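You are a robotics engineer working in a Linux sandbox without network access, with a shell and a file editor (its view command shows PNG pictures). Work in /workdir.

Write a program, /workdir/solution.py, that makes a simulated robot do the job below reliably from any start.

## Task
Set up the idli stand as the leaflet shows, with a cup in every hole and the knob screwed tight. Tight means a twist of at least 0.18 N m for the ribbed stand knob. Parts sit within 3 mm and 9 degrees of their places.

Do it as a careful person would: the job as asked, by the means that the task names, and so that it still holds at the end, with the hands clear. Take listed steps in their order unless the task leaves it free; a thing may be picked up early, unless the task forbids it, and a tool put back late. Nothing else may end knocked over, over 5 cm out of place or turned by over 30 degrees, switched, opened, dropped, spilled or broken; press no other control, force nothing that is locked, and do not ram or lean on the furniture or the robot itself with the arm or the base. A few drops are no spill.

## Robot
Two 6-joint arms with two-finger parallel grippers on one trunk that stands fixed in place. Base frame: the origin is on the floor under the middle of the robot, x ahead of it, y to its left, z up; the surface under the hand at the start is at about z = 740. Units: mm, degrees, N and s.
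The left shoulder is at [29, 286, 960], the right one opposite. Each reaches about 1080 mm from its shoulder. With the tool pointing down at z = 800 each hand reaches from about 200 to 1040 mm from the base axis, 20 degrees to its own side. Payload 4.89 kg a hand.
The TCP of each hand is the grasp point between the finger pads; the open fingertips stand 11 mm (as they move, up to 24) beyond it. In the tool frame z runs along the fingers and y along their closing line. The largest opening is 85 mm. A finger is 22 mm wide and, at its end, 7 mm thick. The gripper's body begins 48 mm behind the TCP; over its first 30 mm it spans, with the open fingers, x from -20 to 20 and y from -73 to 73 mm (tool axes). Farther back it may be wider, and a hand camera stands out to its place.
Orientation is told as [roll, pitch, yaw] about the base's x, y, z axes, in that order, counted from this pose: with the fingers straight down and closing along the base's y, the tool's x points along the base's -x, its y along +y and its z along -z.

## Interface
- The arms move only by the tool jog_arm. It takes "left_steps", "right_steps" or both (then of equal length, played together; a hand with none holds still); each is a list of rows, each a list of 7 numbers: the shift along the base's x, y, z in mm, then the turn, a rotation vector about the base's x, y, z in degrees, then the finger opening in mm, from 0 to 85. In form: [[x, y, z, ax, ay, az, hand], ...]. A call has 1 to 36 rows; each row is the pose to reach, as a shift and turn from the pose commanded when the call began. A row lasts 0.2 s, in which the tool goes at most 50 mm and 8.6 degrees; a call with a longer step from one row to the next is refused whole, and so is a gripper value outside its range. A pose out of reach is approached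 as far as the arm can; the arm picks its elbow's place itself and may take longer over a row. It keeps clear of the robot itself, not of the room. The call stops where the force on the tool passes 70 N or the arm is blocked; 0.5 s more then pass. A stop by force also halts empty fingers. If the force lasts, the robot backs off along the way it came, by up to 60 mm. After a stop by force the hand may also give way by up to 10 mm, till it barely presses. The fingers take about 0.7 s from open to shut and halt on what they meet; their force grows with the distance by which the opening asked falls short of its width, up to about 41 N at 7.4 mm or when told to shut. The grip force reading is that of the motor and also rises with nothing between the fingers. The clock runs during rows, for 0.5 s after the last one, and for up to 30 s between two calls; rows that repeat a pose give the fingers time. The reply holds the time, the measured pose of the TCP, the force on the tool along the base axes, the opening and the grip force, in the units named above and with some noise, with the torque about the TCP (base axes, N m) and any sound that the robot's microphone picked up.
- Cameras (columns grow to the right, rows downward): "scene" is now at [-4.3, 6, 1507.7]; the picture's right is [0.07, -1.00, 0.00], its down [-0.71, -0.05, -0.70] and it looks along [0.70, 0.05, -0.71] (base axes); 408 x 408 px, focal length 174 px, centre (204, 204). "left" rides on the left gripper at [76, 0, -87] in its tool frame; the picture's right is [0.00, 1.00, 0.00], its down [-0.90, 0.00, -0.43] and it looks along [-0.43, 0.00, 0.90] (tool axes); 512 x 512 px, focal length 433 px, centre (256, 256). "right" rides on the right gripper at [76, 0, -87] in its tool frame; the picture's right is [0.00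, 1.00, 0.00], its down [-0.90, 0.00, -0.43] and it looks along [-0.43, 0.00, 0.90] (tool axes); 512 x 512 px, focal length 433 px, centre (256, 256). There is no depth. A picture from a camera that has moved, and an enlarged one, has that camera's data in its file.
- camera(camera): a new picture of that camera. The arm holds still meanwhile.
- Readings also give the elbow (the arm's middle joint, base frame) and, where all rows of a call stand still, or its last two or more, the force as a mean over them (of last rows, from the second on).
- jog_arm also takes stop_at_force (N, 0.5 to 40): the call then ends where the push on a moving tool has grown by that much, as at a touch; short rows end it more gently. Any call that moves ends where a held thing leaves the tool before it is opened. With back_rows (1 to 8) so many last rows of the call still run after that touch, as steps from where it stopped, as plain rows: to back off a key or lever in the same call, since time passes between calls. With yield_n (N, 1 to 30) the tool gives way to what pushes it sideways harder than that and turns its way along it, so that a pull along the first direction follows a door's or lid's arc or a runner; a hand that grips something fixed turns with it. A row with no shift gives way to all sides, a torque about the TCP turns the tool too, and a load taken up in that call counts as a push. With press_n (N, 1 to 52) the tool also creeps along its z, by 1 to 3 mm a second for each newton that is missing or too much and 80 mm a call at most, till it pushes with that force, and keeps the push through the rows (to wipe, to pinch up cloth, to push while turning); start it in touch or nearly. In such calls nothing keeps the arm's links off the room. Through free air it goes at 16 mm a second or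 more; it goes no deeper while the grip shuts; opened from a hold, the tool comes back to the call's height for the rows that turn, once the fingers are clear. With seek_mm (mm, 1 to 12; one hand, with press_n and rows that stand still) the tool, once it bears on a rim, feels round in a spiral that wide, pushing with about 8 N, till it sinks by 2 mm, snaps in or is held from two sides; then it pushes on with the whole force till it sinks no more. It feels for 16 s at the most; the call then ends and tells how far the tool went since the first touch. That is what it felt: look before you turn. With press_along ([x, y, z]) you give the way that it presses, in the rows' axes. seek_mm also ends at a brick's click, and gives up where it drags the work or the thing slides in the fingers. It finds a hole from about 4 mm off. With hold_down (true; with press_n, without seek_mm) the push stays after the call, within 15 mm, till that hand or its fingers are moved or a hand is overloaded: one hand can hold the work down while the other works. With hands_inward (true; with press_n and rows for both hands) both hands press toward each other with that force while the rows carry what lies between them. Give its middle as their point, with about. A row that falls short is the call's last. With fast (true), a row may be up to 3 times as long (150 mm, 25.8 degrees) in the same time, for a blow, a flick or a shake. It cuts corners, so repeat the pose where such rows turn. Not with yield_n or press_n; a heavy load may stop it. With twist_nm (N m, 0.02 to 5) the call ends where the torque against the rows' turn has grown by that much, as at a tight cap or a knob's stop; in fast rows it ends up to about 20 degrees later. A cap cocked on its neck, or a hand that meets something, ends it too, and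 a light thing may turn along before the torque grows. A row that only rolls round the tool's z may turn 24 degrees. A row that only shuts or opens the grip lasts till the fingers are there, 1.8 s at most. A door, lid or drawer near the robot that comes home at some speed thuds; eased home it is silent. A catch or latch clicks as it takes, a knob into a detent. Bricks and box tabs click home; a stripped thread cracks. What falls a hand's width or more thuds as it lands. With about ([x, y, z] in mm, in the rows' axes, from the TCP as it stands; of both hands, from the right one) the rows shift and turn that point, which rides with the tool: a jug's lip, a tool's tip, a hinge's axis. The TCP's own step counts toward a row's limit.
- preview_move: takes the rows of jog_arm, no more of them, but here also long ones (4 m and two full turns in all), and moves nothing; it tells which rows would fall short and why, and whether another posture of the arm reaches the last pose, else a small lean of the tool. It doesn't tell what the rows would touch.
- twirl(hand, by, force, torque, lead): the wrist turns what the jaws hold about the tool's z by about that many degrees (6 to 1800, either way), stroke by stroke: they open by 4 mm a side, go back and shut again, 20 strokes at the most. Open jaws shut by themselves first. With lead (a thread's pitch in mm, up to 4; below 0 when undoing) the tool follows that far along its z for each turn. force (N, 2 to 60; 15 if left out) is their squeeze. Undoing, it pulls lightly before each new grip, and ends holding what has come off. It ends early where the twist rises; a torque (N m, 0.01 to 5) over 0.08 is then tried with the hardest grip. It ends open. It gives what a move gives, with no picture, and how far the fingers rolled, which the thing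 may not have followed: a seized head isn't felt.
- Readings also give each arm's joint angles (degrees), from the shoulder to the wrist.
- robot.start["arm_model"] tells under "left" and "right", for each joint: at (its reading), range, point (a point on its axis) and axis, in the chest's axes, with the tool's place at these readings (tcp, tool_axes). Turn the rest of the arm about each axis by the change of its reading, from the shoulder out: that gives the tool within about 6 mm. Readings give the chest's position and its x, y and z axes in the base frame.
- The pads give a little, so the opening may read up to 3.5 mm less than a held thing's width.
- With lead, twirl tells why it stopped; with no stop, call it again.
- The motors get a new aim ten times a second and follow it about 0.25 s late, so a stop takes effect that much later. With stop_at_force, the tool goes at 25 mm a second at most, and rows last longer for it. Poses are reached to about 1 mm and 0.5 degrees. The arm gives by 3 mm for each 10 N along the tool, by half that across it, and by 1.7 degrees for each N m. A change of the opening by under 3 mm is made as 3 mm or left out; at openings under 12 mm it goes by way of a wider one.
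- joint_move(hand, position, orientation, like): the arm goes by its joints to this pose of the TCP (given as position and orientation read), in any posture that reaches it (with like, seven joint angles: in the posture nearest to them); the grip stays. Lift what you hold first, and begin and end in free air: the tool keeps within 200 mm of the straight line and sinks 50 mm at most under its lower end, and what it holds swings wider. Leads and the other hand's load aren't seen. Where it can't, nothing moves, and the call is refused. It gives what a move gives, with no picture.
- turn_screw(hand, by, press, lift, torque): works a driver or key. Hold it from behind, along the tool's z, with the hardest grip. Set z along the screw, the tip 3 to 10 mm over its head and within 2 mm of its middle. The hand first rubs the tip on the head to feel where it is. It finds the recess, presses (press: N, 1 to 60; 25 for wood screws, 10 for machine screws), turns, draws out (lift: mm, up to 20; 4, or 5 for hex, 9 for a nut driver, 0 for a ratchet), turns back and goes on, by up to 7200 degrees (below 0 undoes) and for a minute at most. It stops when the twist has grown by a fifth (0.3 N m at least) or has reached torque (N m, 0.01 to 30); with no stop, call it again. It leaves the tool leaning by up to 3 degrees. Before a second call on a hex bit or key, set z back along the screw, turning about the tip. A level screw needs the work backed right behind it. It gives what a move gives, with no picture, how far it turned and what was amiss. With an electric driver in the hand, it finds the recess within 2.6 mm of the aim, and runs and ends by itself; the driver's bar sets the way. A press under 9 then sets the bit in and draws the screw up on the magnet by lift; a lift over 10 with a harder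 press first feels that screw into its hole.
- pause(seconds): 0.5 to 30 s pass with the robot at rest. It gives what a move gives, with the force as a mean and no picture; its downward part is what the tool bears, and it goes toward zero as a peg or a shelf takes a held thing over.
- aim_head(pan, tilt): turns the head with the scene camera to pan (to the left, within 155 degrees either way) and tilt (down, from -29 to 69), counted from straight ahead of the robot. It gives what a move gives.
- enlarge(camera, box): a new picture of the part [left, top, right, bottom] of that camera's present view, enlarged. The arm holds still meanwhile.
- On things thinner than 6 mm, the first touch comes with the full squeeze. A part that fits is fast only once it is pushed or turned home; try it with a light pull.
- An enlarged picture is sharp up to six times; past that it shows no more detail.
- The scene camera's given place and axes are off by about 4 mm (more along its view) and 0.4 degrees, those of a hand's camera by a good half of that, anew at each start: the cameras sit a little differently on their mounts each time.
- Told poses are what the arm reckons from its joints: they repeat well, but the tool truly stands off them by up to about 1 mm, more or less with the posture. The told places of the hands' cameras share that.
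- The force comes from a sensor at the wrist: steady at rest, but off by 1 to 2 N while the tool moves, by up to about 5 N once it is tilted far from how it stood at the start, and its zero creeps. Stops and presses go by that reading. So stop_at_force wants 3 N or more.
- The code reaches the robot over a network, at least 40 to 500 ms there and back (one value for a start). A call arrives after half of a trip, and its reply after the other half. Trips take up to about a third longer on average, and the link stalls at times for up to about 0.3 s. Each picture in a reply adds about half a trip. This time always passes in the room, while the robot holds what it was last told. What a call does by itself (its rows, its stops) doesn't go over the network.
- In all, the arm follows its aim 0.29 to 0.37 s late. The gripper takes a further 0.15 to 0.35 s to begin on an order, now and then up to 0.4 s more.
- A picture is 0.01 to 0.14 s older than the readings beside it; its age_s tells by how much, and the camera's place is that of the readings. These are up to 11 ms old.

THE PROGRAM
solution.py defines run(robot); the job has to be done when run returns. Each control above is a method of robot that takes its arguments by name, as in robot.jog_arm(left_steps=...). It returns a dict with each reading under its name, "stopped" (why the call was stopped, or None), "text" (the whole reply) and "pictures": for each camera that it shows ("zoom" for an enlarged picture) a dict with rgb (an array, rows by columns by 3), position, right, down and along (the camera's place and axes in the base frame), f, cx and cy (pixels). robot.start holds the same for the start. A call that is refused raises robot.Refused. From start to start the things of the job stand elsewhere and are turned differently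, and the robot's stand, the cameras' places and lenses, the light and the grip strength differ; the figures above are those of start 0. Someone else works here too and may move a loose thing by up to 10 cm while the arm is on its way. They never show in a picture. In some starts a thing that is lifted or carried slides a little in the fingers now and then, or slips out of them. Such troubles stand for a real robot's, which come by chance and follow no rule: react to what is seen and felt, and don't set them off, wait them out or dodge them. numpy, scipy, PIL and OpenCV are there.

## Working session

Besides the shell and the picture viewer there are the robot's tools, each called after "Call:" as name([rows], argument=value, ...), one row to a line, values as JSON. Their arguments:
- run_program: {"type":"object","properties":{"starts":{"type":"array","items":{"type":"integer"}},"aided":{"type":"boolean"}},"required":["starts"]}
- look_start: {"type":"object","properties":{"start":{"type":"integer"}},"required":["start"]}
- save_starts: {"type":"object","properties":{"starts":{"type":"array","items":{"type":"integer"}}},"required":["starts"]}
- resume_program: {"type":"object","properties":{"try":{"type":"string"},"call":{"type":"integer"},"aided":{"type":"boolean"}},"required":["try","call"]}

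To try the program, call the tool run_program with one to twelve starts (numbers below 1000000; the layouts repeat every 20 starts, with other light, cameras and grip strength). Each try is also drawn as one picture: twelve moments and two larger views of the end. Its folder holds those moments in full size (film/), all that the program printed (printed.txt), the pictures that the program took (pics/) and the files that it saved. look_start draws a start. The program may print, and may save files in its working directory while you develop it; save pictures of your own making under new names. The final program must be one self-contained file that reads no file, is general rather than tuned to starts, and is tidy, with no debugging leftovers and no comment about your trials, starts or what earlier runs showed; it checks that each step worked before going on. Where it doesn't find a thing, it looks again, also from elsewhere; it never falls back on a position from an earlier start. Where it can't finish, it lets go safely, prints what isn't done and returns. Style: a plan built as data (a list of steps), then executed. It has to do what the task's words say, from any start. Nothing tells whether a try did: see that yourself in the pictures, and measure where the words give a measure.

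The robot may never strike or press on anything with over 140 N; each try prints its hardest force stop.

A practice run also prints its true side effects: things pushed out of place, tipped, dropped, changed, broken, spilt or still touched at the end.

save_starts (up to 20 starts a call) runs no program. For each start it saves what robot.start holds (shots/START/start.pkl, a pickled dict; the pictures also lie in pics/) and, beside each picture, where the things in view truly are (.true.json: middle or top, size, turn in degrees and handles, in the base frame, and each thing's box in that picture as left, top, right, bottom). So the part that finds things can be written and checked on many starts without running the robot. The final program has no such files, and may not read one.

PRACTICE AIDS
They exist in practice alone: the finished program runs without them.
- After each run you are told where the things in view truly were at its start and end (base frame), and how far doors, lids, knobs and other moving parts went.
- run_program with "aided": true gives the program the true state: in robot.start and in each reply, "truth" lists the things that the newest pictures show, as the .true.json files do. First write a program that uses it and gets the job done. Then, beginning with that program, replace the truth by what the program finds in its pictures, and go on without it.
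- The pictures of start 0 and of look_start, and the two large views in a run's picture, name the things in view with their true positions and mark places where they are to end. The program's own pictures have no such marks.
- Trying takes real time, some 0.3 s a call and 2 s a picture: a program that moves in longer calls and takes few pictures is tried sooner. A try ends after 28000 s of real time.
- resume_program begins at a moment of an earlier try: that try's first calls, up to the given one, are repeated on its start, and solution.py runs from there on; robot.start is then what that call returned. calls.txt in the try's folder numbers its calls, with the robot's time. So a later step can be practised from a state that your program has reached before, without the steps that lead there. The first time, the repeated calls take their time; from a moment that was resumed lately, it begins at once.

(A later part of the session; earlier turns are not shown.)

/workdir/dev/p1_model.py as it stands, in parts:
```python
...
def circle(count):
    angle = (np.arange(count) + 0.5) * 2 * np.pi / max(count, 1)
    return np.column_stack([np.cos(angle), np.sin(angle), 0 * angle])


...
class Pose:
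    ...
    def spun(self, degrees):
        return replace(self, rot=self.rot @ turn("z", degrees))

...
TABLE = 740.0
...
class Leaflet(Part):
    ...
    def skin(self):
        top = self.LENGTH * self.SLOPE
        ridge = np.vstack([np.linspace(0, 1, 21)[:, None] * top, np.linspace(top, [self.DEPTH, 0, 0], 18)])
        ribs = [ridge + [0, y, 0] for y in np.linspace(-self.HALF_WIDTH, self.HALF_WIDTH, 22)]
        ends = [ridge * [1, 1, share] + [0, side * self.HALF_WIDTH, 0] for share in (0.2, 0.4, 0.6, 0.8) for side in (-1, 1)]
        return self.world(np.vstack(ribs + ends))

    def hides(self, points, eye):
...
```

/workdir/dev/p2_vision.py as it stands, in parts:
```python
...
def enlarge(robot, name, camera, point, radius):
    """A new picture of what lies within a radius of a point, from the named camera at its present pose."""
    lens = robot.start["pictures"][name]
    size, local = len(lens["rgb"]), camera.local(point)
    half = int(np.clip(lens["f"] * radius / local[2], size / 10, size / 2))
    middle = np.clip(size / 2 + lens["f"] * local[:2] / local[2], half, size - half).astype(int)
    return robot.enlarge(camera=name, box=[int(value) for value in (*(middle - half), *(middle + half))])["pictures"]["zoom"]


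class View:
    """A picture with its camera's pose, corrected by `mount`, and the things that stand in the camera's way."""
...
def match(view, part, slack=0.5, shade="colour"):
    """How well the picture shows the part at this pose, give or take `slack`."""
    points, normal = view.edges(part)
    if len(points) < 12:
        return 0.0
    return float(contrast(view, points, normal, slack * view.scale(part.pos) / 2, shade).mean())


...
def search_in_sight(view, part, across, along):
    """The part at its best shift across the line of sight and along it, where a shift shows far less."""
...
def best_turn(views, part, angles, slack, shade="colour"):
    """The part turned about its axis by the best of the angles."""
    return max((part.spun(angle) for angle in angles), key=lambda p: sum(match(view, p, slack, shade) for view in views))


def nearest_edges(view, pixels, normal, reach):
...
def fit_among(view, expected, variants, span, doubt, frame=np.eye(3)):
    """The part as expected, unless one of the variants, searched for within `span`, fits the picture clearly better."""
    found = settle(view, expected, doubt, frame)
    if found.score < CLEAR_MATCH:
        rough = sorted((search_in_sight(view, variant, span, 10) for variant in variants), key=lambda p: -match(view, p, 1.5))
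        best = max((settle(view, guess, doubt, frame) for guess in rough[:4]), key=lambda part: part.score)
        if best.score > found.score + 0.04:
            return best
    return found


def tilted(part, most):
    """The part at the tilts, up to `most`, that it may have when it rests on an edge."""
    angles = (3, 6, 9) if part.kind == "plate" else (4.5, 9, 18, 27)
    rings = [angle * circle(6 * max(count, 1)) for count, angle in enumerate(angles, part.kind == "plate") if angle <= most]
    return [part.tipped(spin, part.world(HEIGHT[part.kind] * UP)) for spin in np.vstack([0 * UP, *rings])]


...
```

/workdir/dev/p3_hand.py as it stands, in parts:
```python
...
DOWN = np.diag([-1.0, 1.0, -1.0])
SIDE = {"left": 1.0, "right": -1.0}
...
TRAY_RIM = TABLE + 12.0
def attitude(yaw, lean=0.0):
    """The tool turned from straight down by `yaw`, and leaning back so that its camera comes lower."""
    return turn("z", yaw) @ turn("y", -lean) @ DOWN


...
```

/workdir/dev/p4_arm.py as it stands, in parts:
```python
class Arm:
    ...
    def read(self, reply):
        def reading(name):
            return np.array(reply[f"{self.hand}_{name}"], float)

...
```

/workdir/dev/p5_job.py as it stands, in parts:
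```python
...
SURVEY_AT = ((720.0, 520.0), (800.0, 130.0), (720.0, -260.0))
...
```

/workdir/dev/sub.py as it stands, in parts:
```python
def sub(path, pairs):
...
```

```bash
cd /workdir && sed -n 665,920p solution.py
```

```text
# ---------------------------------------------------------------------------------------------- the hand and the arm

DOWN = np.diag([-1.0, 1.0, -1.0])
SIDE = {"left": 1.0, "right": -1.0}
SHOULDER = {hand: np.array([60.0, 420.0 * side, 960.0]) for hand, side in SIDE.items()}
WRIST_BACK, WRIST_LINK, WRIST_OFFSET, ARM_REACH = 242.0, 99.7, 133.3, 808.0
TRAY_RIM = TABLE + 12.0


def attitude(yaw, lean=0.0):
    """The tool turned from straight down by `yaw`, and leaning back so that its camera comes lower."""
    return turn("z", yaw) @ turn("y", -lean) @ DOWN


def backed(pose, distance):
    """The tool drawn back along its fingers."""
    return pose.shifted(-distance * pose.rot[:, 2])


def fingertip(opening):
    """How far the fingertips stand beyond the TCP."""
    return 24.3 - 13.3 * (opening / 85.0) ** 2.3


def hand_boxes(opening):
    """One half of the hand as boxes in the tool frame; the first three make up a finger."""
    half, tip = opening / 2, fingertip(opening)
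    return np.array([[[-11, half, tip - 38], [11, half + 7.5, tip]],
                     [[-8, half, tip - 45], [8, half + 14.5, tip - 6]],
                     [[-20, half, -50], [20, min(half + 45, 73), tip - 38]],
                     [[-20, -1, -100], [20, 73, -48]],
                     [[-55.5, -16, -126], [-30, 16, -81.5]],
                     [[37, -16, -123], [72, 16, -108]],
                     [[64, -16, -120], [100, 16, -82]]])


@dataclass(eq=False)
class Fingers(Pose):
    """The fingers as they stand in the way of their hand's camera."""
    opening: float

    def hides(self, points, eye):
        start = self.local(points)
        way = self.local(eye) - start
        hidden = np.zeros(len(points), bool)
        for mirror, (low, high) in product(([1, 1, 1], [1, -1, 1]), hand_boxes(self.opening)[:3]):
            enter, leave = slab(start * mirror, way * mirror, low - [1.5, 0.7, 1.5], high + 1.5)
            hidden |= np.minimum(leave.min(1), 1) > np.maximum(enter.max(1), 0)
        return hidden


def heading(hand, point):
    """The way that an arm points when its wrist is over a point."""
    way = point - SHOULDER[hand]
    return bearing(way) + SIDE[hand] * np.degrees(np.arcsin(min(WRIST_OFFSET / np.hypot(*way[:2]), 1)))


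def wrist_chain(hand, pose):
    """The middle line of the gripper's body and the wrist, or None where the arm cannot take the pose."""
    wrist = backed(pose, WRIST_BACK).pos
    ahead, across, _ = turn("z", heading(hand, wrist)).T
    link = np.cross(across, pose.rot[:, 2])
    joint = wrist + WRIST_LINK * unit(link)
    stretch = np.hypot((joint - SHOULDER[hand]) @ ahead, joint[2] - SHOULDER[hand][2])
    if not 230 < stretch < ARM_REACH or np.linalg.norm(link) < 0.45 or abs(bearing(link @ pose.rot)) > 165:
        return None
    return np.array([backed(pose, 138).pos, wrist, joint, joint + SIDE[hand] * WRIST_OFFSET * across])


def blend(hand, start, goal, stride=40.0, swing=7.0):
    """Poses in even steps from after `start` to `goal`, with the wrist rolling the way that it can."""
    ends = []
    for pose in (start, goal):
        axis = np.cross(-UP, pose.rot[:, 2])
        lean = unit(axis) * (180 - pose.tilt)
        roll = bearing((Rotation.from_rotvec(-lean, degrees=True).as_matrix() @ pose.rot @ DOWN)[:, 0])
        ahead = heading(hand, pose.pos)
        ends.append(np.array([*pose.pos, *lean @ turn("z", roll), ahead + wrap(roll - ahead)]))
    change = ends[1] - ends[0]
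    count = max(np.linalg.norm(change[:3]) / stride, (np.linalg.norm(change[3:6]) + abs(change[6])) / swing, 1)
    return [Pose(row[:3], turn("z", row[6]) @ Rotation.from_rotvec(row[3:6], degrees=True).as_matrix() @ DOWN)
            for row in np.linspace(*ends, int(np.ceil(count)) + 1)[1:]]


class Room:
    """What a hand has to keep clear of."""
    AMPLE = 22.0
    RISES = (0, 30, 60, 90, 120, 150, 190, 240, 290)

    def __init__(self, hand, things):
        self.hand = hand
        self.points = np.vstack([thing.skin() for thing in things])

    def clearance(self, pose, opening, held=None):
        """The least gap between the hand, with what it holds, and the things; far below 0 if out of reach."""
        chain = wrist_chain(self.hand, pose)
        if chain is None:
            return -100.0
        boxes = hand_boxes(opening)
        lowest = pose.pos[2] + boxes.mean(1) * [1, np.sign(-pose.rot[2, 1]), 1] @ pose.rot[2]
        lowest -= (boxes[:, 1] - boxes[:, 0]) @ np.abs(pose.rot[2]) / 2
        gaps = [self.AMPLE, 8 * (lowest[:2].min() - TABLE), lowest[2:].min() - TRAY_RIM, chain[:, 2].min() - 50 - TRAY_RIM]
        for first, second, radius in zip(chain, chain[1:], (40, 52, 52)):
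            share = np.clip((self.points - first) @ (second - first) / ((second - first) ** 2).sum(), 0, 1)
            gaps.append(np.linalg.norm(self.points - first - share[:, None] * (second - first), axis=1).min() - radius)
        local = pose.local(self.points)
        local = local[np.linalg.norm(local - [15, 0, -40], axis=1) < 175]
        if len(local):
            mirrored = np.where([False, True, False], np.abs(local), local)[:, None]
            beyond = np.maximum(boxes[:, 0] - mirrored, mirrored - boxes[:, 1])
            gaps.append((np.linalg.norm(np.maximum(beyond, 0), axis=2) + np.minimum(beyond.max(2), 0)).min())
            if held:
                gaps.append(held.distance(local).min())
        return min(gaps)

    def route(self, start, goal, opening, held):
        """The corners of the lowest way that keeps clear: up, across and down, drawn in or aside where the arm is short."""
        ends = [(pose.pos, self.clearance(pose, opening, held)) for pose in (start, goal)]
        inward = turn("z", bearing(SHOULDER[self.hand] - (start.pos + goal.pos) / 2))
        ways = [*product(self.RISES, ((0, 0), (60, 0), (130, 0))), *product(self.RISES, ((20, -60), (20, 60)))]
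        best, best_margin = None, -np.inf
        for rise, pull in ways:
            level = max(start.pos[2], goal.pos[2], min(start.pos[2], goal.pos[2]) + rise)
            corners = [pose.shifted(inward @ [*pull, level - pose.pos[2]]) for pose in (start, goal)]
            margin = np.inf
            for first, second in zip([start, *corners], [*corners, goal]):
                for pose in blend(self.hand, first, second, 20.0, 7.0):
                    wanted = min(self.AMPLE, *[gap + 0.15 * np.linalg.norm(pose.pos - pos) for pos, gap in ends]) - 2
                    gap = self.clearance(pose, opening, held)
                    margin = min(margin, gap - wanted if gap > min(wanted, 3.0) else -np.inf)
                    if margin <= best_margin:
                        break
            if margin > best_margin:
                best, best_margin = corners, margin
            if margin >= 0:
                break
        return best


class Arm:
    """One arm with its hand and camera. `camera` and `held`, the part in the fingers, are in the tool frame."""

    def __init__(self, robot, hand):
        self.robot, self.hand = robot, hand
        self.read(robot.start)
        self.camera = self.pose.relative(camera_pose(robot.start["pictures"][hand]))
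        self.mount, self.held = np.zeros(6), None
        self.opening = min(self.width, 85.0)

    def read(self, reply):
        def reading(name):
            return np.array(reply[f"{self.hand}_{name}"], float)

        self.pose = Pose(reading("position"), Rotation.from_euler("xyz", reading("orientation"), degrees=True).as_matrix() @ DOWN)
        self.width, self.moment = float(reading("width")), reading("moment")
        self.force = reading("mean force" if f"{self.hand}_mean force" in reply else "force")
        return reply

    def follow(self, poses, **guards):
        """Moves through the poses; tells why it was stopped, if it was."""
        while poses:
            rows = []
            for pose in poses[:36]:
                spin = rotvec(pose.rot @ self.pose.rot.T)
                if np.linalg.norm(spin) > 115:
                    break
                rows.append([float(value) for value in (*(pose.pos - self.pose.pos), *spin, self.opening)])
            stopped = self.read(self.robot.jog_arm(**{f"{self.hand}_steps": rows}, **guards))["stopped"]
            self.check_hold()
            if stopped:
                return stopped
            poses = poses[len(rows):]
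        return None

    def check_hold(self):
        if self.held and self.width < GRIPS[self.held.kind].width - 6:
            kind, self.held = self.held.kind, None
            raise Trouble(f"the {kind} has slipped out of the {self.hand} hand")

    def move(self, *corners):
        """Goes through free air by way of the corners."""
        poses = []
        for start, goal in zip((self.pose, *corners), corners):
            poses += blend(self.hand, start, goal) + [goal]
        stopped = self.follow(poses)
        if not stopped and 6 < np.linalg.norm(self.pose.pos - corners[-1].pos) < 25:
            stopped = self.follow(blend(self.hand, self.pose, corners[-1]) * 2)
        if stopped or np.linalg.norm(self.pose.pos - corners[-1].pos) > 6:
            raise Trouble(f"the {self.hand} hand did not arrive ({stopped or 'it fell short'})")

    def feel(self, goal, force, stride=5.0):
        """Goes slowly toward a pose; tells whether it touched something on the way."""
        return bool(self.follow(blend(self.hand, self.pose, goal, stride, 3.0), stop_at_force=force))

    def nudge(self, shift=np.zeros(3)):
        """Shifts the tool a little, and gives the force on it once it rests."""
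        self.follow([self.pose.shifted(shift)] * 3)
        return self.force

    def give_way(self, free):
        """Steps aside while the held part is pushed sideways, `free` being the force in free air. Tells if it did."""
        start, force = self.pose.pos, self.nudge()
        for _ in range(6):
            push = (force - free) * [1, 1, 0]
            if np.linalg.norm(push) < 1.2:
                break
            force = self.nudge(0.7 * unit(push))
        return apart(start, self.pose.pos) > 0.3

    def grip(self, opening):
        self.opening = opening
        self.follow([self.pose] * 2)

    def run_down(self):
        """Twirls what stands between the fingers down its thread till it is snug."""
        for _ in range(5):
            reply = self.read(self.robot.twirl(hand=self.hand, by=1440, lead=PITCH, torque=SNUG))
            if "twist at the wrist rose" in reply["text"]:
                return
        raise Trouble("the knob does not come home")

    def tighten(self):
        """Grips, presses down and turns on in small steps; gives the greatest twist that held for two steps."""
        slack, level, twists = self.moment[2], self.pose.pos[2], [0.0]
        self.grip(0.0)
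        self.follow([self.pose] * 3, press_n=HOLD_DOWN)
        while len(twists) < 14 and min(twists[-2:]) < FIRM and self.pose.pos[2] > level - 4:
            self.follow([self.pose.spun(3)] * 3, press_n=HOLD_DOWN)
            twists.append(self.moment[2] - slack)
        return max(map(min, twists, twists[1:]), default=0.0)

    def look(self, point, radius):
        picture = enlarge(self.robot, self.hand, self.pose.carry(self.camera), point, radius)
        self.pose = camera_pose(picture).carry(self.camera.inverse())
        return View(picture, self.mount, [Fingers(self.pose.pos, self.pose.rot, self.width)])

    def measure_held(self, *screens):
        """Finds how the part sits in the fingers, where it may have slid or turned; tells whether that shows."""
        kind = self.held.kind
        view = self.look(self.pose.carry(self.held).middle, RADIUS[kind] + 22).behind(*screens)
        part, closing = self.pose.carry(self.held), self.pose.rot[:, 1]
        ahead = unit(np.cross(closing, part.rot[:, 2]))
        frame = np.column_stack([ahead, closing, np.cross(ahead, closing)])
        pivot = part.world(GRIPS[kind].height * UP)
        turns = product((0, -6, 6), range(-16, 17, 4)) if kind == "plate" else product(range(-28, 29, 7), [0])
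        variants = [part.spun(spin).tipped(pitch * closing, pivot) for pitch, spin in turns]
        found = fit_among(view, part, variants, 12, (2, 2, 2, 1, 3, 3 * (kind == "plate")), frame)
        if is_seen(found):
            self.held = self.pose.relative(found)
        return is_seen(found)


# ---------------------------------------------------------------------------------------------- the plan
```

```bash
cd /workdir && sed -n 920,1240p solution.py
```

```text
@dataclass(frozen=True)
class Grip:
    """How a kind of part is taken: the fingers' middle line meets its axis at `height`, and no fingertip gets
    below `floor`. `spare` is the room between the open fingers and the part, `leans` are the tool's leans."""
    width: float
    height: float
    floor: float
    spare: float
    leans: tuple

    @property
    def opening(self):
        return self.width + self.spare

    def pose(self, yaw, lean):
        """The tool's pose in the part's frame."""
        bite = (self.height - self.floor - 11 * np.sin(np.radians(abs(lean)))) / np.cos(np.radians(lean))
        return backed(Pose(self.height * UP, attitude(yaw, lean)), fingertip(self.width) - bite)


GRIPS = {
    "spacer": Grip(22.6, 20, 9, 20, (37,)),
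    "plate": Grip(20.8, 19, 5.5, 20, (37,)),
    "cup": Grip(52.1, 20, 12.5, 12, (0, 15, 28, 40)),
    "knob": Grip(29.2, 25, 14, 18, (0, 20, 37)),
}


@dataclass(frozen=True)
class Step:
    """One step of the job. `seat` is where a part's underside goes: over the foot, or for a cup over the top plate."""
    action: str
    name: str
    kind: str = ""
    tier: int = 0
    seat: tuple = ()


def make_plan():
    steps, level = [], FOOT_SEAT
    for tier in (1, 2, 3):
        for kind in ("spacer", "plate"):
            steps.append(Step("add", f"slide {kind} {tier} down the rod", kind, tier, (0, 0, level)))
            level += HEIGHT[kind]
        for number, hole in enumerate(HOLES, 1):
            steps.append(Step("add", f"set cup {number} into plate {tier}", "cup", tier, (*hole[:2], -CUP_SINK)))
        steps.append(Step("check", f"check the cups of plate {tier}", "cup", tier))
    steps.append(Step("add", "set the knob on the rod's thread", "knob", seat=(0, 0, HEIGHT["foot"] - KNOB_SINK)))
    steps.append(Step("screw", "screw the knob tight", "knob", seat=(0, 0, level)))
    steps.append(Step("leave", "draw the hands clear"))
    return steps


# ---------------------------------------------------------------------------------------------- the job

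PARKED = {"left": Pose(np.array([430.0, 560.0, 1060.0]), DOWN), "right": Pose(np.array([430.0, -480.0, 1060.0]), DOWN)}
LOOKOUT = {hand: Pose(np.array([480.0, 120.0 + 100.0 * side, 1120.0]), attitude(-10 * side, 22)) for hand, side in SIDE.items()}
SURVEY_AT = ((720.0, 520.0), (800.0, 130.0), (720.0, -260.0))
SWEEP_AT = tuple(product((540.0, 750.0, 960.0), (-420.0, -190.0, 40.0, 270.0, 500.0, 700.0)))
STAND_OFF = 60.0
GOOD_GAP, LEAST_GAP = 9.0, 2.5
TOUCH, PUSH = 5.0, 12.0
NUDGES = ((1.5, 0), (-1.5, 0), (0, 1.5), (0, -1.5), (3, 0), (-3, 0), (2, 2), (2, -2), (-2, -2), (-2, 2))
SNUG, TIGHT, FIRM, HOLD_DOWN = 0.15, 0.23, 0.3, 7.0
TRIES = 8


@dataclass
class Grasp:
    score: float
    arm: Arm
    part: Part
    tool: Pose


class Job:
    def __init__(self, robot, plan):
        self.robot = robot
        self.arms = {hand: Arm(robot, hand) for hand in SIDE}
        self.additions = [step for step in plan if step.action == "add"]
        self.stand = Stand.upright("foot", (*SURVEY_AT[1], TABLE))
        self.leaflet, self.loose = None, []
        self.free_spots, self.false_finds, self.scene_errors, self.tried = [], [], [], []
        self.surveyed = False

    # ------------------------------------------------------------------ moving about

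    def things(self, *but):
        return [thing for thing in (self.stand, self.leaflet, *self.loose) if thing not in but]

    def room(self, arm, *but):
        return Room(arm.hand, self.things(*but))

    def route(self, arm, goal):
        corners = self.room(arm).route(arm.pose, goal, arm.width if arm.held else arm.opening, arm.held)
        if corners is None:
            raise Trouble(f"the {arm.hand} hand has no clear way")
        return corners

    def park(self, arm):
        if np.linalg.norm(arm.pose.pos - PARKED[arm.hand].pos) > 10:
            arm.move(*(self.route(arm, PARKED[arm.hand]) if self.leaflet else ()), PARKED[arm.hand])

    def travel(self, arm, goal):
        """Takes a hand to a pose by a clear way, feeling its way down near the stand."""
        for other in self.arms.values():
            if other is not arm:
                self.park(other)
        corners = self.route(arm, goal)
        if apart(goal.pos, self.stand.pos) > 230:
            arm.move(*corners, goal)
            return
        arm.move(*corners)
        if arm.feel(goal, PUSH):
            arm.move(corners[-1])
            raise Trouble(f"the {arm.hand} hand met something on its way")

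    def viewpoint(self, arm, point, distance, lean, turns):
        """A free pose from which the hand's camera faces a point; `turns` are tried in their order."""
        room = self.room(arm)
        for farther, angle in product((0, 50), turns):
            rot = attitude(heading(arm.hand, point) + angle, lean)
            pose = Pose(point - rot @ arm.camera.world((distance + farther) * UP), rot)
            if room.clearance(pose, arm.opening) > 15:
                return pose
        return None

    def view_of(self, arm, point, radius, distance, lean, turns):
        pose = self.viewpoint(arm, point, distance, lean, turns)
        if pose is None:
            raise Trouble(f"the {arm.hand} camera has no free place to look from")
        self.travel(arm, pose)
        return arm.look(point, radius)

    # ------------------------------------------------------------------ finding things

    def missing(self):
        return Counter(step.kind for step in self.additions) - Counter(part.kind for part in (*self.stand.load, *self.loose))

    def fellows(self, step):
        """The steps that add the parts which this step is about."""
        return [other for other in self.additions if (other.kind, other.tier) == (step.kind, step.tier)]

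    def scene_views(self):
        self.robot.aim_head(pan=8, tilt=45)
        camera = camera_pose(self.robot.camera(camera="scene")["pictures"]["scene"])
        mount = np.concatenate([self.scene_error() @ camera.rot, np.zeros(3)])
        return [View(enlarge(self.robot, "scene", camera, np.array([*spot, TABLE + 30]), 350), mount) for spot in SURVEY_AT]

    def scene_error(self):
        return np.mean(self.scene_errors or [np.zeros(3)], 0)

    def far_views(self):
        """Pictures of the table from afar: the head's, then on request those of each hand held high."""
        views = self.scene_views()
        yield views
        for arm in self.arms.values():
            arm.move(LOOKOUT[arm.hand])
            views = [*views, arm.look(arm.pose.carry(arm.camera).world(500 * UP), 500)]
            arm.move(PARKED[arm.hand])
            yield views

    def survey(self, step):
        """Finds the leaflet, the stand and the loose parts from the head, and from the hands where that fails."""
        for arm in self.arms.values():
            arm.grip(85.0)
            self.park(arm)
        for views in self.far_views():
            leaflet = max(map(find_leaflet, views), key=lambda guess: guess.score)
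            stand = find_stand(views, self.stand)
            if is_seen(leaflet) and is_seen(stand):
                break
        else:
            raise Trouble("the stand or the leaflet behind it does not show")
        self.leaflet, self.stand, self.loose = leaflet, stand, []
        sighted = detect([view.behind(leaflet, stand) for view in views], [stand])
        self.take_in(part for part in sighted if not self.is_refuted(part))
        for arm in self.arms.values():
            if not arm.mount.any():
                self.calibrate(arm)
        self.inspect_all(step)
        self.take_in(filter(self.is_refuted, self.sweep() + sighted))
        self.surveyed = True

    def take_in(self, parts):
        for part in parts:
            if self.missing()[part.kind] and not overlaps(part, self.loose):
                self.loose.append(part)

    def is_refuted(self, part):
        """Whether a close look found no such part there. It then counts only if no other one turns up."""
        return any(other.kind == part.kind and apart(other.pos, part.pos) < 8 for other in self.false_finds)

    def calibrate(self, arm):
        """Learns how the hand's camera sits, and by how much the head's camera is off."""
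        stations = ((0, (-80, -60, -40)), (0, (0,)), (0, (80, 60, 40)), (30, (0, 30, -30)))
        for part in sorted(self.loose, key=lambda p: (SHADE[p.kind] == "dark", apart(p.pos, SHOULDER[arm.hand]))):
            if part.tilt < 1 and all(self.viewpoint(arm, part.middle, 250, *station) for station in stations):
                views = [self.view_of(arm, part.middle, RADIUS[part.kind] + 40, 250, *station) for station in stations]
                arm.mount, found = calibrate(views, part)
                before = self.scene_error()
                self.scene_errors.append(before + found.pos - part.pos)
                shift = self.scene_error() - before
                self.stand, self.leaflet, *self.loose = [thing.shifted(shift) for thing in self.things()]
                return
        raise Trouble(f"the {arm.hand} camera has nothing to look at")

    def sweep(self):
        """Looks over the table with the hands' cameras while parts are missing, first where their like stand.
        Gives all that it sighted."""
        spots, sighted = [np.array([*spot, TABLE]) for spot in SWEEP_AT], []
        while spots and self.missing():
            shade = SHADE[next(iter(self.missing()))]
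            alike = [part.pos for part in (*self.loose, *self.free_spots) if SHADE[part.kind] == shade] or [self.stand.pos]
            spot = spots.pop(int(np.argmin([apart(spot, np.median(alike, 0)) for spot in spots])))
            for arm in sorted(self.arms.values(), key=lambda a: apart(spot, SHOULDER[a.hand])):
                station = (330, 15, (0, -30, 30, -60, 60))
                if self.viewpoint(arm, spot, *station):
                    view = self.view_of(arm, spot, 300, *station).behind(*self.things())
                    sighted += detect([view], [self.stand, *self.loose])
                    self.take_in(part for part in sighted if not self.is_refuted(part))
                    break
        return sighted

    # ------------------------------------------------------------------ measuring the stand

    def stand_in(self, view):
        """The stand as a close picture shows it."""
        stand = fit_stand(view, self.stand.shifted((TABLE - self.stand.pos[2]) * UP))
        if not is_seen(stand):
            raise Trouble("the stand is not where it was")
        return stand

    def stack_top(self):
        return max([FOOT_SEAT] + [part.pos[2] + HEIGHT[part.kind] for part in self.stand.load])

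    def overview(self, turns):
        """Measures the stand from above, and gives that picture."""
        arm = self.arms["left"]
        arm.grip(85.0)
        view = self.view_of(arm, self.stand.world(self.stack_top() * UP), 110, 280, 15, turns)
        self.stand = self.stand_in(view)
        return view

    def sight_rod(self, arm):
        """Measures the rod from three sides: where it stands and, if enough of it shows, how it is turned."""
        arm.grip(85.0)
        stand = self.stand.shifted((TABLE - self.stand.pos[2]) * UP)
        point = stand.world((ROD_SHOULDER - 8) * UP)
        views = [self.view_of(arm, point, 42, 210, 37, turns) for turns in ((-45, -35, -25), (0, -10), (45, 35, 25, 15))]
        if self.stack_top() < ROD_SHOULDER - 20:
            yaw, clarity = rod_turn(views, stand, self.stack_top() + 12)
            if clarity < 0.35:
                raise Trouble("the turn of the rod does not show")
            turned = replace(stand, rot=turn("z", yaw))
            stand = replace(turned, load=tuple(turned.relative(part) for part in stand.members()[1:]))
        views = [view.behind(stand) for view in views]
        rod = replace(stand, load=tuple(part for part in stand.load if part.kind != "cup")[-1:])
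        rod = refine(views, search(views, rod, (4, 4, 0)), (2, 2, 2, 0, 0, 0))
        if not is_seen(rod):
            raise Trouble("the rod does not show")
        self.stand = stand.shifted((rod.pos - stand.pos) * [1, 1, 0])

    def seat_of(self, step):
        """The step's part on its seat, in the stand's frame."""
        seat = Part.upright(step.kind, step.seat)
        return [part for part in self.stand.load if part.kind == "plate"][-1].carry(seat) if step.kind == "cup" else seat

    def besides(self, seat):
        """The stand's load without what is noted at this seat."""
        return tuple(part for part in self.stand.load
                     if part.kind != seat.kind or np.linalg.norm(part.pos - seat.pos) > 15)

    def is_filled(self, step):
        return len(self.besides(self.seat_of(step))) < len(self.stand.load)

    def astray(self, seat):
        """The loose parts that lie at a seat."""
        return [part for part in self.loose if part.kind == seat.kind and apart(part.middle, seat.middle) < 30]

    def inspect(self, view, seat):
        """Notes what a picture shows at a seat: a part that sits right, one that lies askew, or none.
        Tells whether one sits right."""
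        due, spin = self.stand.carry(seat), 3 * (seat.kind == "plate")
        self.stand = replace(self.stand, load=self.besides(seat))
        view = view.behind(self.stand)
        guess = best_turn([view], due, range(-9, 10, 3), 2.0) if spin else due
        found = fit_among(view, guess, tilted(guess, 9), 12, (1.5, 1.5, 1.5, 2, 2, spin))
        rise = found.middle[2] - due.middle[2]
        if not is_seen(found) or rise < (-11.0 if seat.kind == "knob" else -3.0):
            return False
        self.loose = [part for part in self.loose if part not in self.astray(due)]
        if apart(found.middle, due.middle) > 3.5 or rise > 3.0 or found.tilt > 5:
            self.loose.append(found)
            return False
        seat = seat.spun(wrap(found.yaw - due.yaw) * bool(spin)).shifted(rise * UP * (seat.kind == "knob"))
        self.stand = replace(self.stand, load=(*self.stand.load, seat))
        return True

    def inspect_all(self, step):
        """Measures the stand and inspects the seats that a step is about, from more sides where one is in doubt."""
        doubtful = self.fellows(step)
        for turns in ((0, -20, 20, -40, 40), (45, 60, 30), (-45, -60, -30)):
            view = self.overview(turns)
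            noted = [other for other in doubtful if self.is_filled(other)]
            doubtful = [other for other in doubtful if not self.inspect(view, self.seat_of(other))
                        and (other in noted or self.astray(self.stand.carry(self.seat_of(other))) or self.missing()[other.kind])]
            if not doubtful:
                break

    # ------------------------------------------------------------------ choosing a grasp

    def on_rod(self, seat):
        return apart(seat.pos, self.stand.pos) < 5

    def rise(self, seat):
        """How far over its seat a part is held before it is lowered."""
        return TABLE + HEIGHT["foot"] + 12 - seat.pos[2] if self.on_rod(seat) else 40.0

    def rate(self, arm, room, poses, opening):
```

```bash
cd /workdir && sed -n 1240,1551p solution.py
```

```text
    def rate(self, arm, room, poses, opening):
        """How well the arm can take these poses: the gap that it leaves, less a little for a wrist rolled far."""
        gap = np.inf
        for pose in poses:
            gap = min(gap, room.clearance(pose, opening))
            if gap < LEAST_GAP:
                return -np.inf
        roll = wrap(bearing(-poses[0].rot[:, 0]) - heading(arm.hand, poses[0].pos))
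        return min(gap, GOOD_GAP) - abs(roll) / 90

    def seating(self, arm, room, held, seat):
        """The rating of the best way to seat a held part in plain view, and the seat turned as that way has it."""
        tool, rise, grip, foot = held.inverse(), self.rise(seat), GRIPS[held.kind], self.stand.members()[0]
        options = []
        for spin in range(0, 360, 90 if held.kind == "plate" else 10):
            pose = seat.spun(spin).carry(tool)
            poses = (pose, pose.shifted(rise * UP), backed(pose, STAND_OFF / 2), backed(pose, STAND_OFF))
            rim = seat.middle + rise * UP + RADIUS[seat.kind] * circle(24)
            hidden = foot.hides(rim, poses[1].world(arm.camera.pos)).mean()
            options.append((self.rate(arm, room, poses, grip.opening) - 20 * hidden, seat.spun(spin)))
        return max(options, key=lambda option: option[0])

    def grasp(self, arm, part, seat):
        """The best grasp by which this arm can take a part and also seat it, if there is one."""
        grip, room, seatings, options = GRIPS[part.kind], self.room(arm, part), {}, {}
        for lean, yaw in product(grip.leans, range(0, 360, 10)):
            tool = grip.pose(yaw, lean)
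            key = lean, yaw % 90 * (part.kind == "plate")
            if key not in seatings:
                seatings[key] = self.seating(arm, room, tool.relative(Part.upright(part.kind, (0, 0, 0))), seat)[0]
            if seatings[key] > -np.inf:
                pose = part.carry(tool)
                poses = (pose, backed(pose, STAND_OFF / 2), backed(pose, STAND_OFF), pose.shifted(40 * UP))
                score = self.rate(arm, room, poses, grip.opening) + seatings[key] - lean / 40 - self.staleness(arm, pose)
                if score > -np.inf and (key not in options or score > options[key].score):
                    options[key] = Grasp(score, arm, part, pose)
        ranked = sorted(options.values(), key=lambda option: -option.score)
        return next((option for option in ranked if self.has_way(option, room, seat)), None)

    def staleness(self, arm, tool):
        """How much a grasp is like those that have failed in this step. One failure may be mere chance."""
        alike = [other.tool for other in self.tried[1:] if other.arm is arm]
        return sum(1.5 + 1.5 * (abs(other.tilt - tool.tilt) < 5)
                   + 4 * (apart(other.pos, tool.pos) < 30 and np.linalg.norm(rotvec(other.rot @ tool.rot.T)) < 40)
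                   for other in alike)

    def has_way(self, grasp, room, seat):
        held = grasp.tool.relative(grasp.part)
        seat = self.seating(grasp.arm, room, held, seat)[1]
        hover = seat.shifted(self.rise(seat) * UP).carry(held.inverse())
        return room.route(grasp.tool.shifted(40 * UP), hover, GRIPS[held.kind].width, held) is not None

    def candidates(self, seat):
        """The arms and parts to try for a seat. A part that lies askew there is the only choice; else the right arm
        comes first for cups, taking first those that the left one could not reach."""
        parts = self.astray(seat) or [part for part in self.loose if part.kind == seat.kind]
        parts.sort(key=lambda part: apart(part.pos, SHOULDER["left"]))
        by_left = [(self.arms["left"], part) for part in parts]
        by_right = [(self.arms["right"], part) for part in reversed(parts)]
        return by_right + by_left if seat.kind == "cup" else by_left + by_right

    def choose(self, seat):
        """The first good grasp that takes a part to the seat, else the best one."""
        best = None
        for arm, part in self.candidates(seat):
            grasp = self.grasp(arm, part, seat)
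            if grasp and (best is None or grasp.score > best.score):
                best = grasp
            if best and best.score > 2 * GOOD_GAP - 5:
                break
        return best

    def spots_for(self, part):
        """Places that parts were taken from and that have room for this one, nearest to the stand first."""
        spots = [Part.upright(part.kind, spot.pos, part.yaw) for spot in self.free_spots
                 if RADIUS[spot.kind] >= RADIUS[part.kind] - 5]
        free = [spot for spot in spots if all(apart(spot.pos, other.pos) > RADIUS[part.kind] + RADIUS[other.kind] + 8
                                              for other in (self.stand, *self.loose))]
        return sorted(free, key=lambda spot: apart(spot.pos, self.stand.pos))

    # ------------------------------------------------------------------ handling parts

    def take(self, grasp, seat):
        """Looks at the part from close by, takes it and lifts it."""
        arm, part, grip = grasp.arm, grasp.part, GRIPS[grasp.part.kind]
        self.tried.append(grasp)
        arm.grip(grip.opening)
        for _ in range(3):
            self.travel(arm, backed(grasp.tool, STAND_OFF))
            view = arm.look(part.middle, RADIUS[part.kind] + 28).behind(*self.things(part))
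            kinds = [kind for kind in SHADE if kind == part.kind or SHADE[kind] == SHADE[part.kind] == "dark"]
            found = max((locate(view, replace(part, kind=kind), 20) for kind in kinds), key=lambda p: p.score)
            if not is_seen(found) or found.kind != part.kind:
                self.false_finds.append(part)
                raise Trouble(f"the {part.kind} is not where it was seen")
            self.loose[self.loose.index(part)] = found
            part, aim, grasp = found, grasp.tool, self.regrasp(grasp, found, seat)
            if np.linalg.norm(grasp.tool.pos - aim.pos) < 8 and np.linalg.norm(rotvec(grasp.tool.rot @ aim.rot.T)) < 12:
                break
        else:
            raise Trouble(f"the {part.kind} does not keep its place")
        arm.move(backed(grasp.tool, 35))
        if arm.feel(grasp.tool, TOUCH) and np.linalg.norm(arm.pose.pos - grasp.tool.pos) > 2.5:
            arm.move(backed(arm.pose, STAND_OFF))
            raise Trouble(f"the fingers met something beside the {part.kind}")
        arm.grip(0.0)
        if abs(arm.width - grip.width) > 2.5:
            self.let_go(arm, grip.opening)
            raise Trouble(f"the fingers did not close on the {part.kind}")
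        held = arm.pose.relative(part)
        arm.held = held.shifted([0, -held.world(grip.height * UP)[1], 0])
        self.loose.remove(part)
        if part.tilt < 1 and part.pos[2] < TRAY + 3:
            self.free_spots.append(part)
        arm.move(arm.pose.shifted(40 * UP))

    def regrasp(self, grasp, found, seat):
        """The grasp carried over to where the part was found, or a new one if that no longer fits."""
        grip = GRIPS[found.kind]
        tool = found.carry(grasp.part.relative(grasp.tool))
        if self.rate(grasp.arm, self.room(grasp.arm, found), [tool], grip.opening) > -np.inf:
            return replace(grasp, part=found, tool=tool)
        grasp = self.grasp(grasp.arm, found, seat)
        if grasp is None:
            raise Trouble(f"the {found.kind} cannot be taken where it is")
        return grasp

    def let_go(self, arm, opening):
        arm.held = None
        arm.grip(opening)
        arm.move(backed(arm.pose, STAND_OFF))

    def lower(self, arm, seat):
        """Lowers the held part till it rests. It gives way where it rubs, and tries beside where it catches."""
        goal = seat.carry(arm.held.inverse())
        hover = goal.shifted((arm.pose.pos[2] - goal.pos[2]) * UP)
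        ahead = turn("z", bearing(-goal.rot[:, 0]))
        entered = max(TABLE + ROD_SHOULDER - 10 - seat.pos[2], 4.0) if self.on_rod(seat) else 4.0
        for nudge in ((0, 0), *NUDGES):
            arm.move(hover.shifted(ahead @ [*nudge, 0]))
            if self.sink(arm, goal.pos[2], entered, arm.nudge()):
                return
            arm.move(arm.pose.shifted((hover.pos[2] - arm.pose.pos[2]) * UP))
        raise Trouble(f"the {seat.kind} does not find its seat")

    def sink(self, arm, level, entered, free):
        """Takes the tool down till its part rests near `level`; `entered` is the height from which the rod guides it.
        Tells whether the part got in."""
        resting_within = 8.0 if entered > 8 else 3.5
        for attempt in range(12):
            height = arm.pose.pos[2] - level
            target, stride = next(leg for leg in ((entered, 2.0), (6.0, 5.0), (-15.0, 1.5), (-30.0, 1.5)) if leg[0] < height - 1.5)
            touched = arm.feel(arm.pose.shifted((target - height) * UP), PUSH if target > 0 else TOUCH, stride)
            height = arm.pose.pos[2] - level
            if touched and height < resting_within:
                return True
            if touched and height > entered + 7 and arm.held.kind == "cup":
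                raise Trouble("something is in the cup's way")
            if height < -12:
                raise Trouble(f"the {arm.held.kind} meets no seat")
            if not arm.give_way(free) and touched and height > entered:
                return False
        return height < entered

    def bring(self, arm, seat):
        """Carries the held part over its seat and measures how it is held. Gives the seat, turned as it will be."""
        for _ in range(3):
            score, seat = self.seating(arm, self.room(arm), arm.held, seat)
            if score == -np.inf:
                break
            self.travel(arm, seat.shifted(self.rise(seat) * UP).carry(arm.held.inverse()))
            if not arm.measure_held(self.stand):
                raise Trouble(f"the {seat.kind} does not show in the {arm.hand} hand")
            if self.rate(arm, self.room(arm), [seat.carry(arm.held.inverse())], GRIPS[seat.kind].opening) > -np.inf:
                return seat
        raise Trouble(f"the {seat.kind} cannot be seated as it is held")

    def aim(self, arm, seat):
        """The seat on the stand as the camera sees it past the held part. The rod's distance shows poorly there."""
        local = self.stand.relative(seat)
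        view = arm.look(seat.pos, 300).behind(arm.pose.carry(arm.held))
        stand = self.stand_in(view)
        if apart(stand.pos, self.stand.pos) > 8:
            raise Trouble("the stand has been moved")
        if self.on_rod(seat):
            across = unit(np.cross(UP, seat.pos - view.eye))
            stand = self.stand.shifted(across * ((stand.pos - self.stand.pos) @ across))
        self.stand = stand
        return stand.carry(local)

    def put_down(self, arm, spot):
        score, spot = self.seating(arm, self.room(arm), arm.held, spot)
        self.travel(arm, spot.shifted(self.rise(spot) * UP).carry(arm.held.inverse()))
        arm.measure_held()
        goal = spot.carry(arm.held.inverse())
        arm.move(goal.shifted(25 * UP))
        arm.feel(goal.shifted(-15 * UP), TOUCH, 2.0)
        self.loose.append(spot)
        self.let_go(arm, GRIPS[spot.kind].opening)

    def stage(self, seat):
        """Moves a part to a free spot from which a hand can take it to the seat."""
        for arm, part in self.candidates(seat):
            for spot in self.spots_for(part):
                grasp = self.grasp(arm, part, spot)
                if grasp and any(self.grasp(other, spot, seat) for other in self.arms.values()):
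                    self.take(grasp, spot)
                    self.put_down(arm, spot)
                    return
        raise Trouble(f"no {seat.kind} " + ("can be brought to its seat" if self.candidates(seat) else "is found"))

    # ------------------------------------------------------------------ the steps

    def add(self, step):
        """Puts a part on the stand, unless it is there: one that slipped from the fingers may have fallen into place."""
        if self.is_filled(step):
            return
        if step.kind != "cup":
            self.sight_rod(self.arms["left"])
        seat, grip = self.stand.carry(self.seat_of(step)), GRIPS[step.kind]
        grasp = self.choose(seat)
        if grasp is None:
            self.stage(seat)
            grasp = self.choose(seat)
        if grasp is None:
            raise Trouble(f"no {step.kind} can be brought to its seat")
        arm = grasp.arm
        self.take(grasp, seat)
        seat = self.aim(arm, self.bring(arm, seat))
        self.lower(arm, seat)
        self.let_go(arm, grip.opening)
        if not self.inspect(arm.look(seat.middle, 90), self.stand.relative(seat)):
            self.inspect_all(step)
        if not self.is_filled(step):
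            raise Trouble(f"the {step.kind} does not sit in its place")

    def check(self, step):
        for earlier in self.fellows(step):
            self.add(earlier)
        self.inspect_all(step)
        if not all(map(self.is_filled, self.fellows(step))):
            raise Trouble("a cup does not sit in its hole")

    def screw(self, step):
        """Runs the knob down its thread, then tightens it while pressing the stand onto the table."""
        arm, grip = self.arms["left"], GRIPS["knob"]
        self.add(*self.fellows(step))
        arm.grip(grip.opening)
        knob = self.stand.carry(self.stand.load[-1])
        tool = Pose(knob.pos, np.eye(3)).carry(grip.pose(heading(arm.hand, knob.pos), 0))
        self.travel(arm, tool)
        arm.run_down()
        arm.move(tool.shifted((arm.pose.pos[2] - tool.pos[2]) * UP))
        twist = arm.tighten()
        self.let_go(arm, 60.0)
        home = self.seat_of(step)
        self.stand = replace(self.stand, load=(*self.besides(home), home))
        view = self.view_of(arm, self.stand.carry(home).middle, 90, 220, 37, (0, -20, 20))
        self.stand = self.stand_in(view)
        if not self.inspect(view, home) or self.stand.load[-1].pos[2] > home.pos[2] + 2:
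            raise Trouble("the knob does not sit on the top plate")
        if twist < TIGHT:
            raise Trouble("the knob is not tight")
        print(f"The knob holds a twist of {twist:.2f} N m.")

    def leave(self, step=None):
        for arm in self.arms.values():
            self.park(arm)

    def free_hands(self):
        """Sets down whatever a hand still holds."""
        for arm in self.arms.values():
            if arm.held:
                spots = self.spots_for(arm.pose.carry(arm.held))
                spot = next((s for s in spots if self.seating(arm, self.room(arm), arm.held, s)[0] > -np.inf), None)
                if spot is None:
                    raise Trouble(f"there is no place to put the {arm.held.kind} down")
                self.put_down(arm, spot)

    def perform(self, step):
        """Does one step; after trouble it frees the hands, looks afresh and tries again."""
        self.tried = []
        for _ in range(TRIES):
            try:
                self.free_hands()
                if not self.surveyed:
                    self.survey(step)
                getattr(self, step.action)(step)
                return True
            except (Trouble, self.robot.Refused) as trouble:
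                print(f"{step.name}: {trouble}")
                self.surveyed = False
        return False

    def give_up(self):
        """Sets down what is held and draws the hands clear, as far as that can be done."""
        for action in (self.free_hands, self.leave):
            try:
                action()
            except (Trouble, self.robot.Refused) as trouble:
                print(f"giving up: {trouble}")


def run(robot):
    plan = make_plan()
    job = Job(robot, plan)
    for index, step in enumerate(plan):
        if not job.perform(step):
            job.give_up()
            print("Not done: " + "; ".join(step.name for step in plan[index:]))
            return
    print("The idli stand is set up.")
```

```bash
cd /workdir && ls && ls runs | tail -5 && cat dev/p[0-9]_*.py | cmp - solution.py && echo "solution.py is the final build" && awk 'length>120 {print FILENAME":"FNR": "length}' dev/p[0-9]_*.py; grep -n "truth\|open(\|np.load\|pickle\|imwrite\|imread" solution.py; python3 -m pyflakes solution.py 2>&1 | head; cat dev/sub.py
```

```text
dev
dev_v1
pics
runs
shots
solution.py
start0
view
018_start58
019_start30
020_start1
020_start13
020_start5
solution.py is the final build
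dev/p1_model.py:268: 125
dev/p2_vision.py:23: 125
dev/p2_vision.py:141: 121
dev/p2_vision.py:204: 126
dev/p2_vision.py:214: 124
dev/p3_hand.py:104: 123
dev/p3_hand.py:119: 124
dev/p4_arm.py:17: 130
dev/p5_job.py:61: 128
dev/p5_job.py:142: 125
dev/p5_job.py:152: 124
dev/p5_job.py:218: 123
dev/p5_job.py:254: 121
dev/p5_job.py:271: 121
dev/p5_job.py:311: 129
dev/p5_job.py:357: 121
dev/p5_job.py:475: 131
dev/p5_job.py:538: 121
python3.13: No module named pyflakes
def sub(path, pairs):
    path='/workdir/dev/'+path
    s=open(path).read()
    for a,b in pairs:
        if isinstance(a,tuple):
            i=s.index(a[0]); j=s.index(a[1],i) if a[1] else len(s); s=s[:i]+b+s[j:]
        else:
            assert s.count(a)==1,(a,s.count(a)); s=s.replace(a,b)
    open(path,'w').write(s)
```

```bash
cd /workdir && cp solution.py /tmp/before.py && python3 - <<'EOF'
exec(open('dev/sub.py').read())
sub('p1_model.py',[("""        ends = [ridge * [1, 1, share] + [0, side * self.HALF_WIDTH, 0] for share in (0.2, 0.4, 0.6, 0.8) for side in (-1, 1)]
""","""        ends = [ridge * [1, 1, share] + [0, side * self.HALF_WIDTH, 0]
                for share in (0.2, 0.4, 0.6, 0.8) for side in (-1, 1)]
""")])
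sub('p2_vision.py',[
("""    return robot.enlarge(camera=name, box=[int(value) for value in (*(middle - half), *(middle + half))])["pictures"]["zoom"]
""","""    box = [int(value) for value in (*(middle - half), *(middle + half))]
    return robot.enlarge(camera=name, box=box)["pictures"]["zoom"]
"""),
("""    return max((part.spun(angle) for angle in angles), key=lambda p: sum(match(view, p, slack, shade) for view in views))
""","""    return max((part.spun(angle) for angle in angles),
               key=lambda p: sum(match(view, p, slack, shade) for view in views))
"""),
("""        rough = sorted((search_in_sight(view, variant, span, 10) for variant in variants), key=lambda p: -match(view, p, 1.5))
""","""        rough = sorted((search_in_sight(view, variant, span, 10) for variant in variants),
                       key=lambda p: -match(view, p, 1.5))
"""),
("""    rings = [angle * circle(6 * max(count, 1)) for count, angle in enumerate(angles, part.kind == "plate") if angle <= most]
""","""    rings = [angle * circle(6 * max(count, 1))
             for count, angle in enumerate(angles, part.kind == "plate") if angle <= most]
"""),
])
sub('p3_hand.py',[
("""        gaps = [self.AMPLE, 8 * (lowest[:2].min() - TABLE), lowest[2:].min() - TRAY_RIM, chain[:, 2].min() - 50 - TRAY_RIM]
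""","""        gaps = [self.AMPLE, 8 * (lowest[:2].min() - TABLE), lowest[2:].min() - TRAY_RIM,
                chain[:, 2].min() - 50 - TRAY_RIM]
"""),
("""The corners of the lowest way that keeps clear: up, across and down, drawn in or aside where the arm is short.""",
 """The corners of the lowest clear way: up, across and down, drawn in or aside where the arm is short."""),
])
sub('p4_arm.py',[
("""        self.pose = Pose(reading("position"), Rotation.from_euler("xyz", reading("orientation"), degrees=True).as_matrix() @ DOWN)
""","""        self.pose = Pose(reading("position"),
                         Rotation.from_euler("xyz", reading("orientation"), degrees=True).as_matrix() @ DOWN)
""")])
sub('p5_job.py',[
("""LOOKOUT = {hand: Pose(np.array([480.0, 120.0 + 100.0 * side, 1120.0]), attitude(-10 * side, 22)) for hand, side in SIDE.items()}
""","""LOOKOUT = {hand: Pose(np.array([480.0, 120.0 + 100.0 * side, 1120.0]), attitude(-10 * side, 22))
           for hand, side in SIDE.items()}
"""),
("""        return [View(enlarge(self.robot, "scene", camera, np.array([*spot, TABLE + 30]), 350), mount) for spot in SURVEY_AT]
""".replace("XX",""),"""        return [View(enlarge(self.robot, "scene", camera, np.array([*spot, TABLE + 30]), 350), mount)
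                for spot in SURVEY_AT]
"""),
])
EOF
awk 'length>120 {print FILENAME":"FNR": "$0}' dev/p[0-9]_*.py
```

```text
dev/p5_job.py:143:         return Counter(step.kind for step in self.additions) - Counter(part.kind for part in (*self.stand.load, *self.loose))
dev/p5_job.py:220:             alike = [part.pos for part in (*self.loose, *self.free_spots) if SHADE[part.kind] == shade] or [self.stand.pos]
dev/p5_job.py:256:         views = [self.view_of(arm, point, 42, 210, 37, turns) for turns in ((-45, -35, -25), (0, -10), (45, 35, 25, 15))]
dev/p5_job.py:273:         return [part for part in self.stand.load if part.kind == "plate"][-1].carry(seat) if step.kind == "cup" else seat
dev/p5_job.py:313:                         and (other in noted or self.astray(self.stand.carry(self.seat_of(other))) or self.missing()[other.kind])]
dev/p5_job.py:359:                 score = self.rate(arm, room, poses, grip.opening) + seatings[key] - lean / 40 - self.staleness(arm, pose)
dev/p5_job.py:477:             target, stride = next(leg for leg in ((entered, 2.0), (6.0, 5.0), (-15.0, 1.5), (-30.0, 1.5)) if leg[0] < height - 1.5)
dev/p5_job.py:540:         """Puts a part on the stand, unless it is there: one that slipped from the fingers may have fallen into place."""
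```

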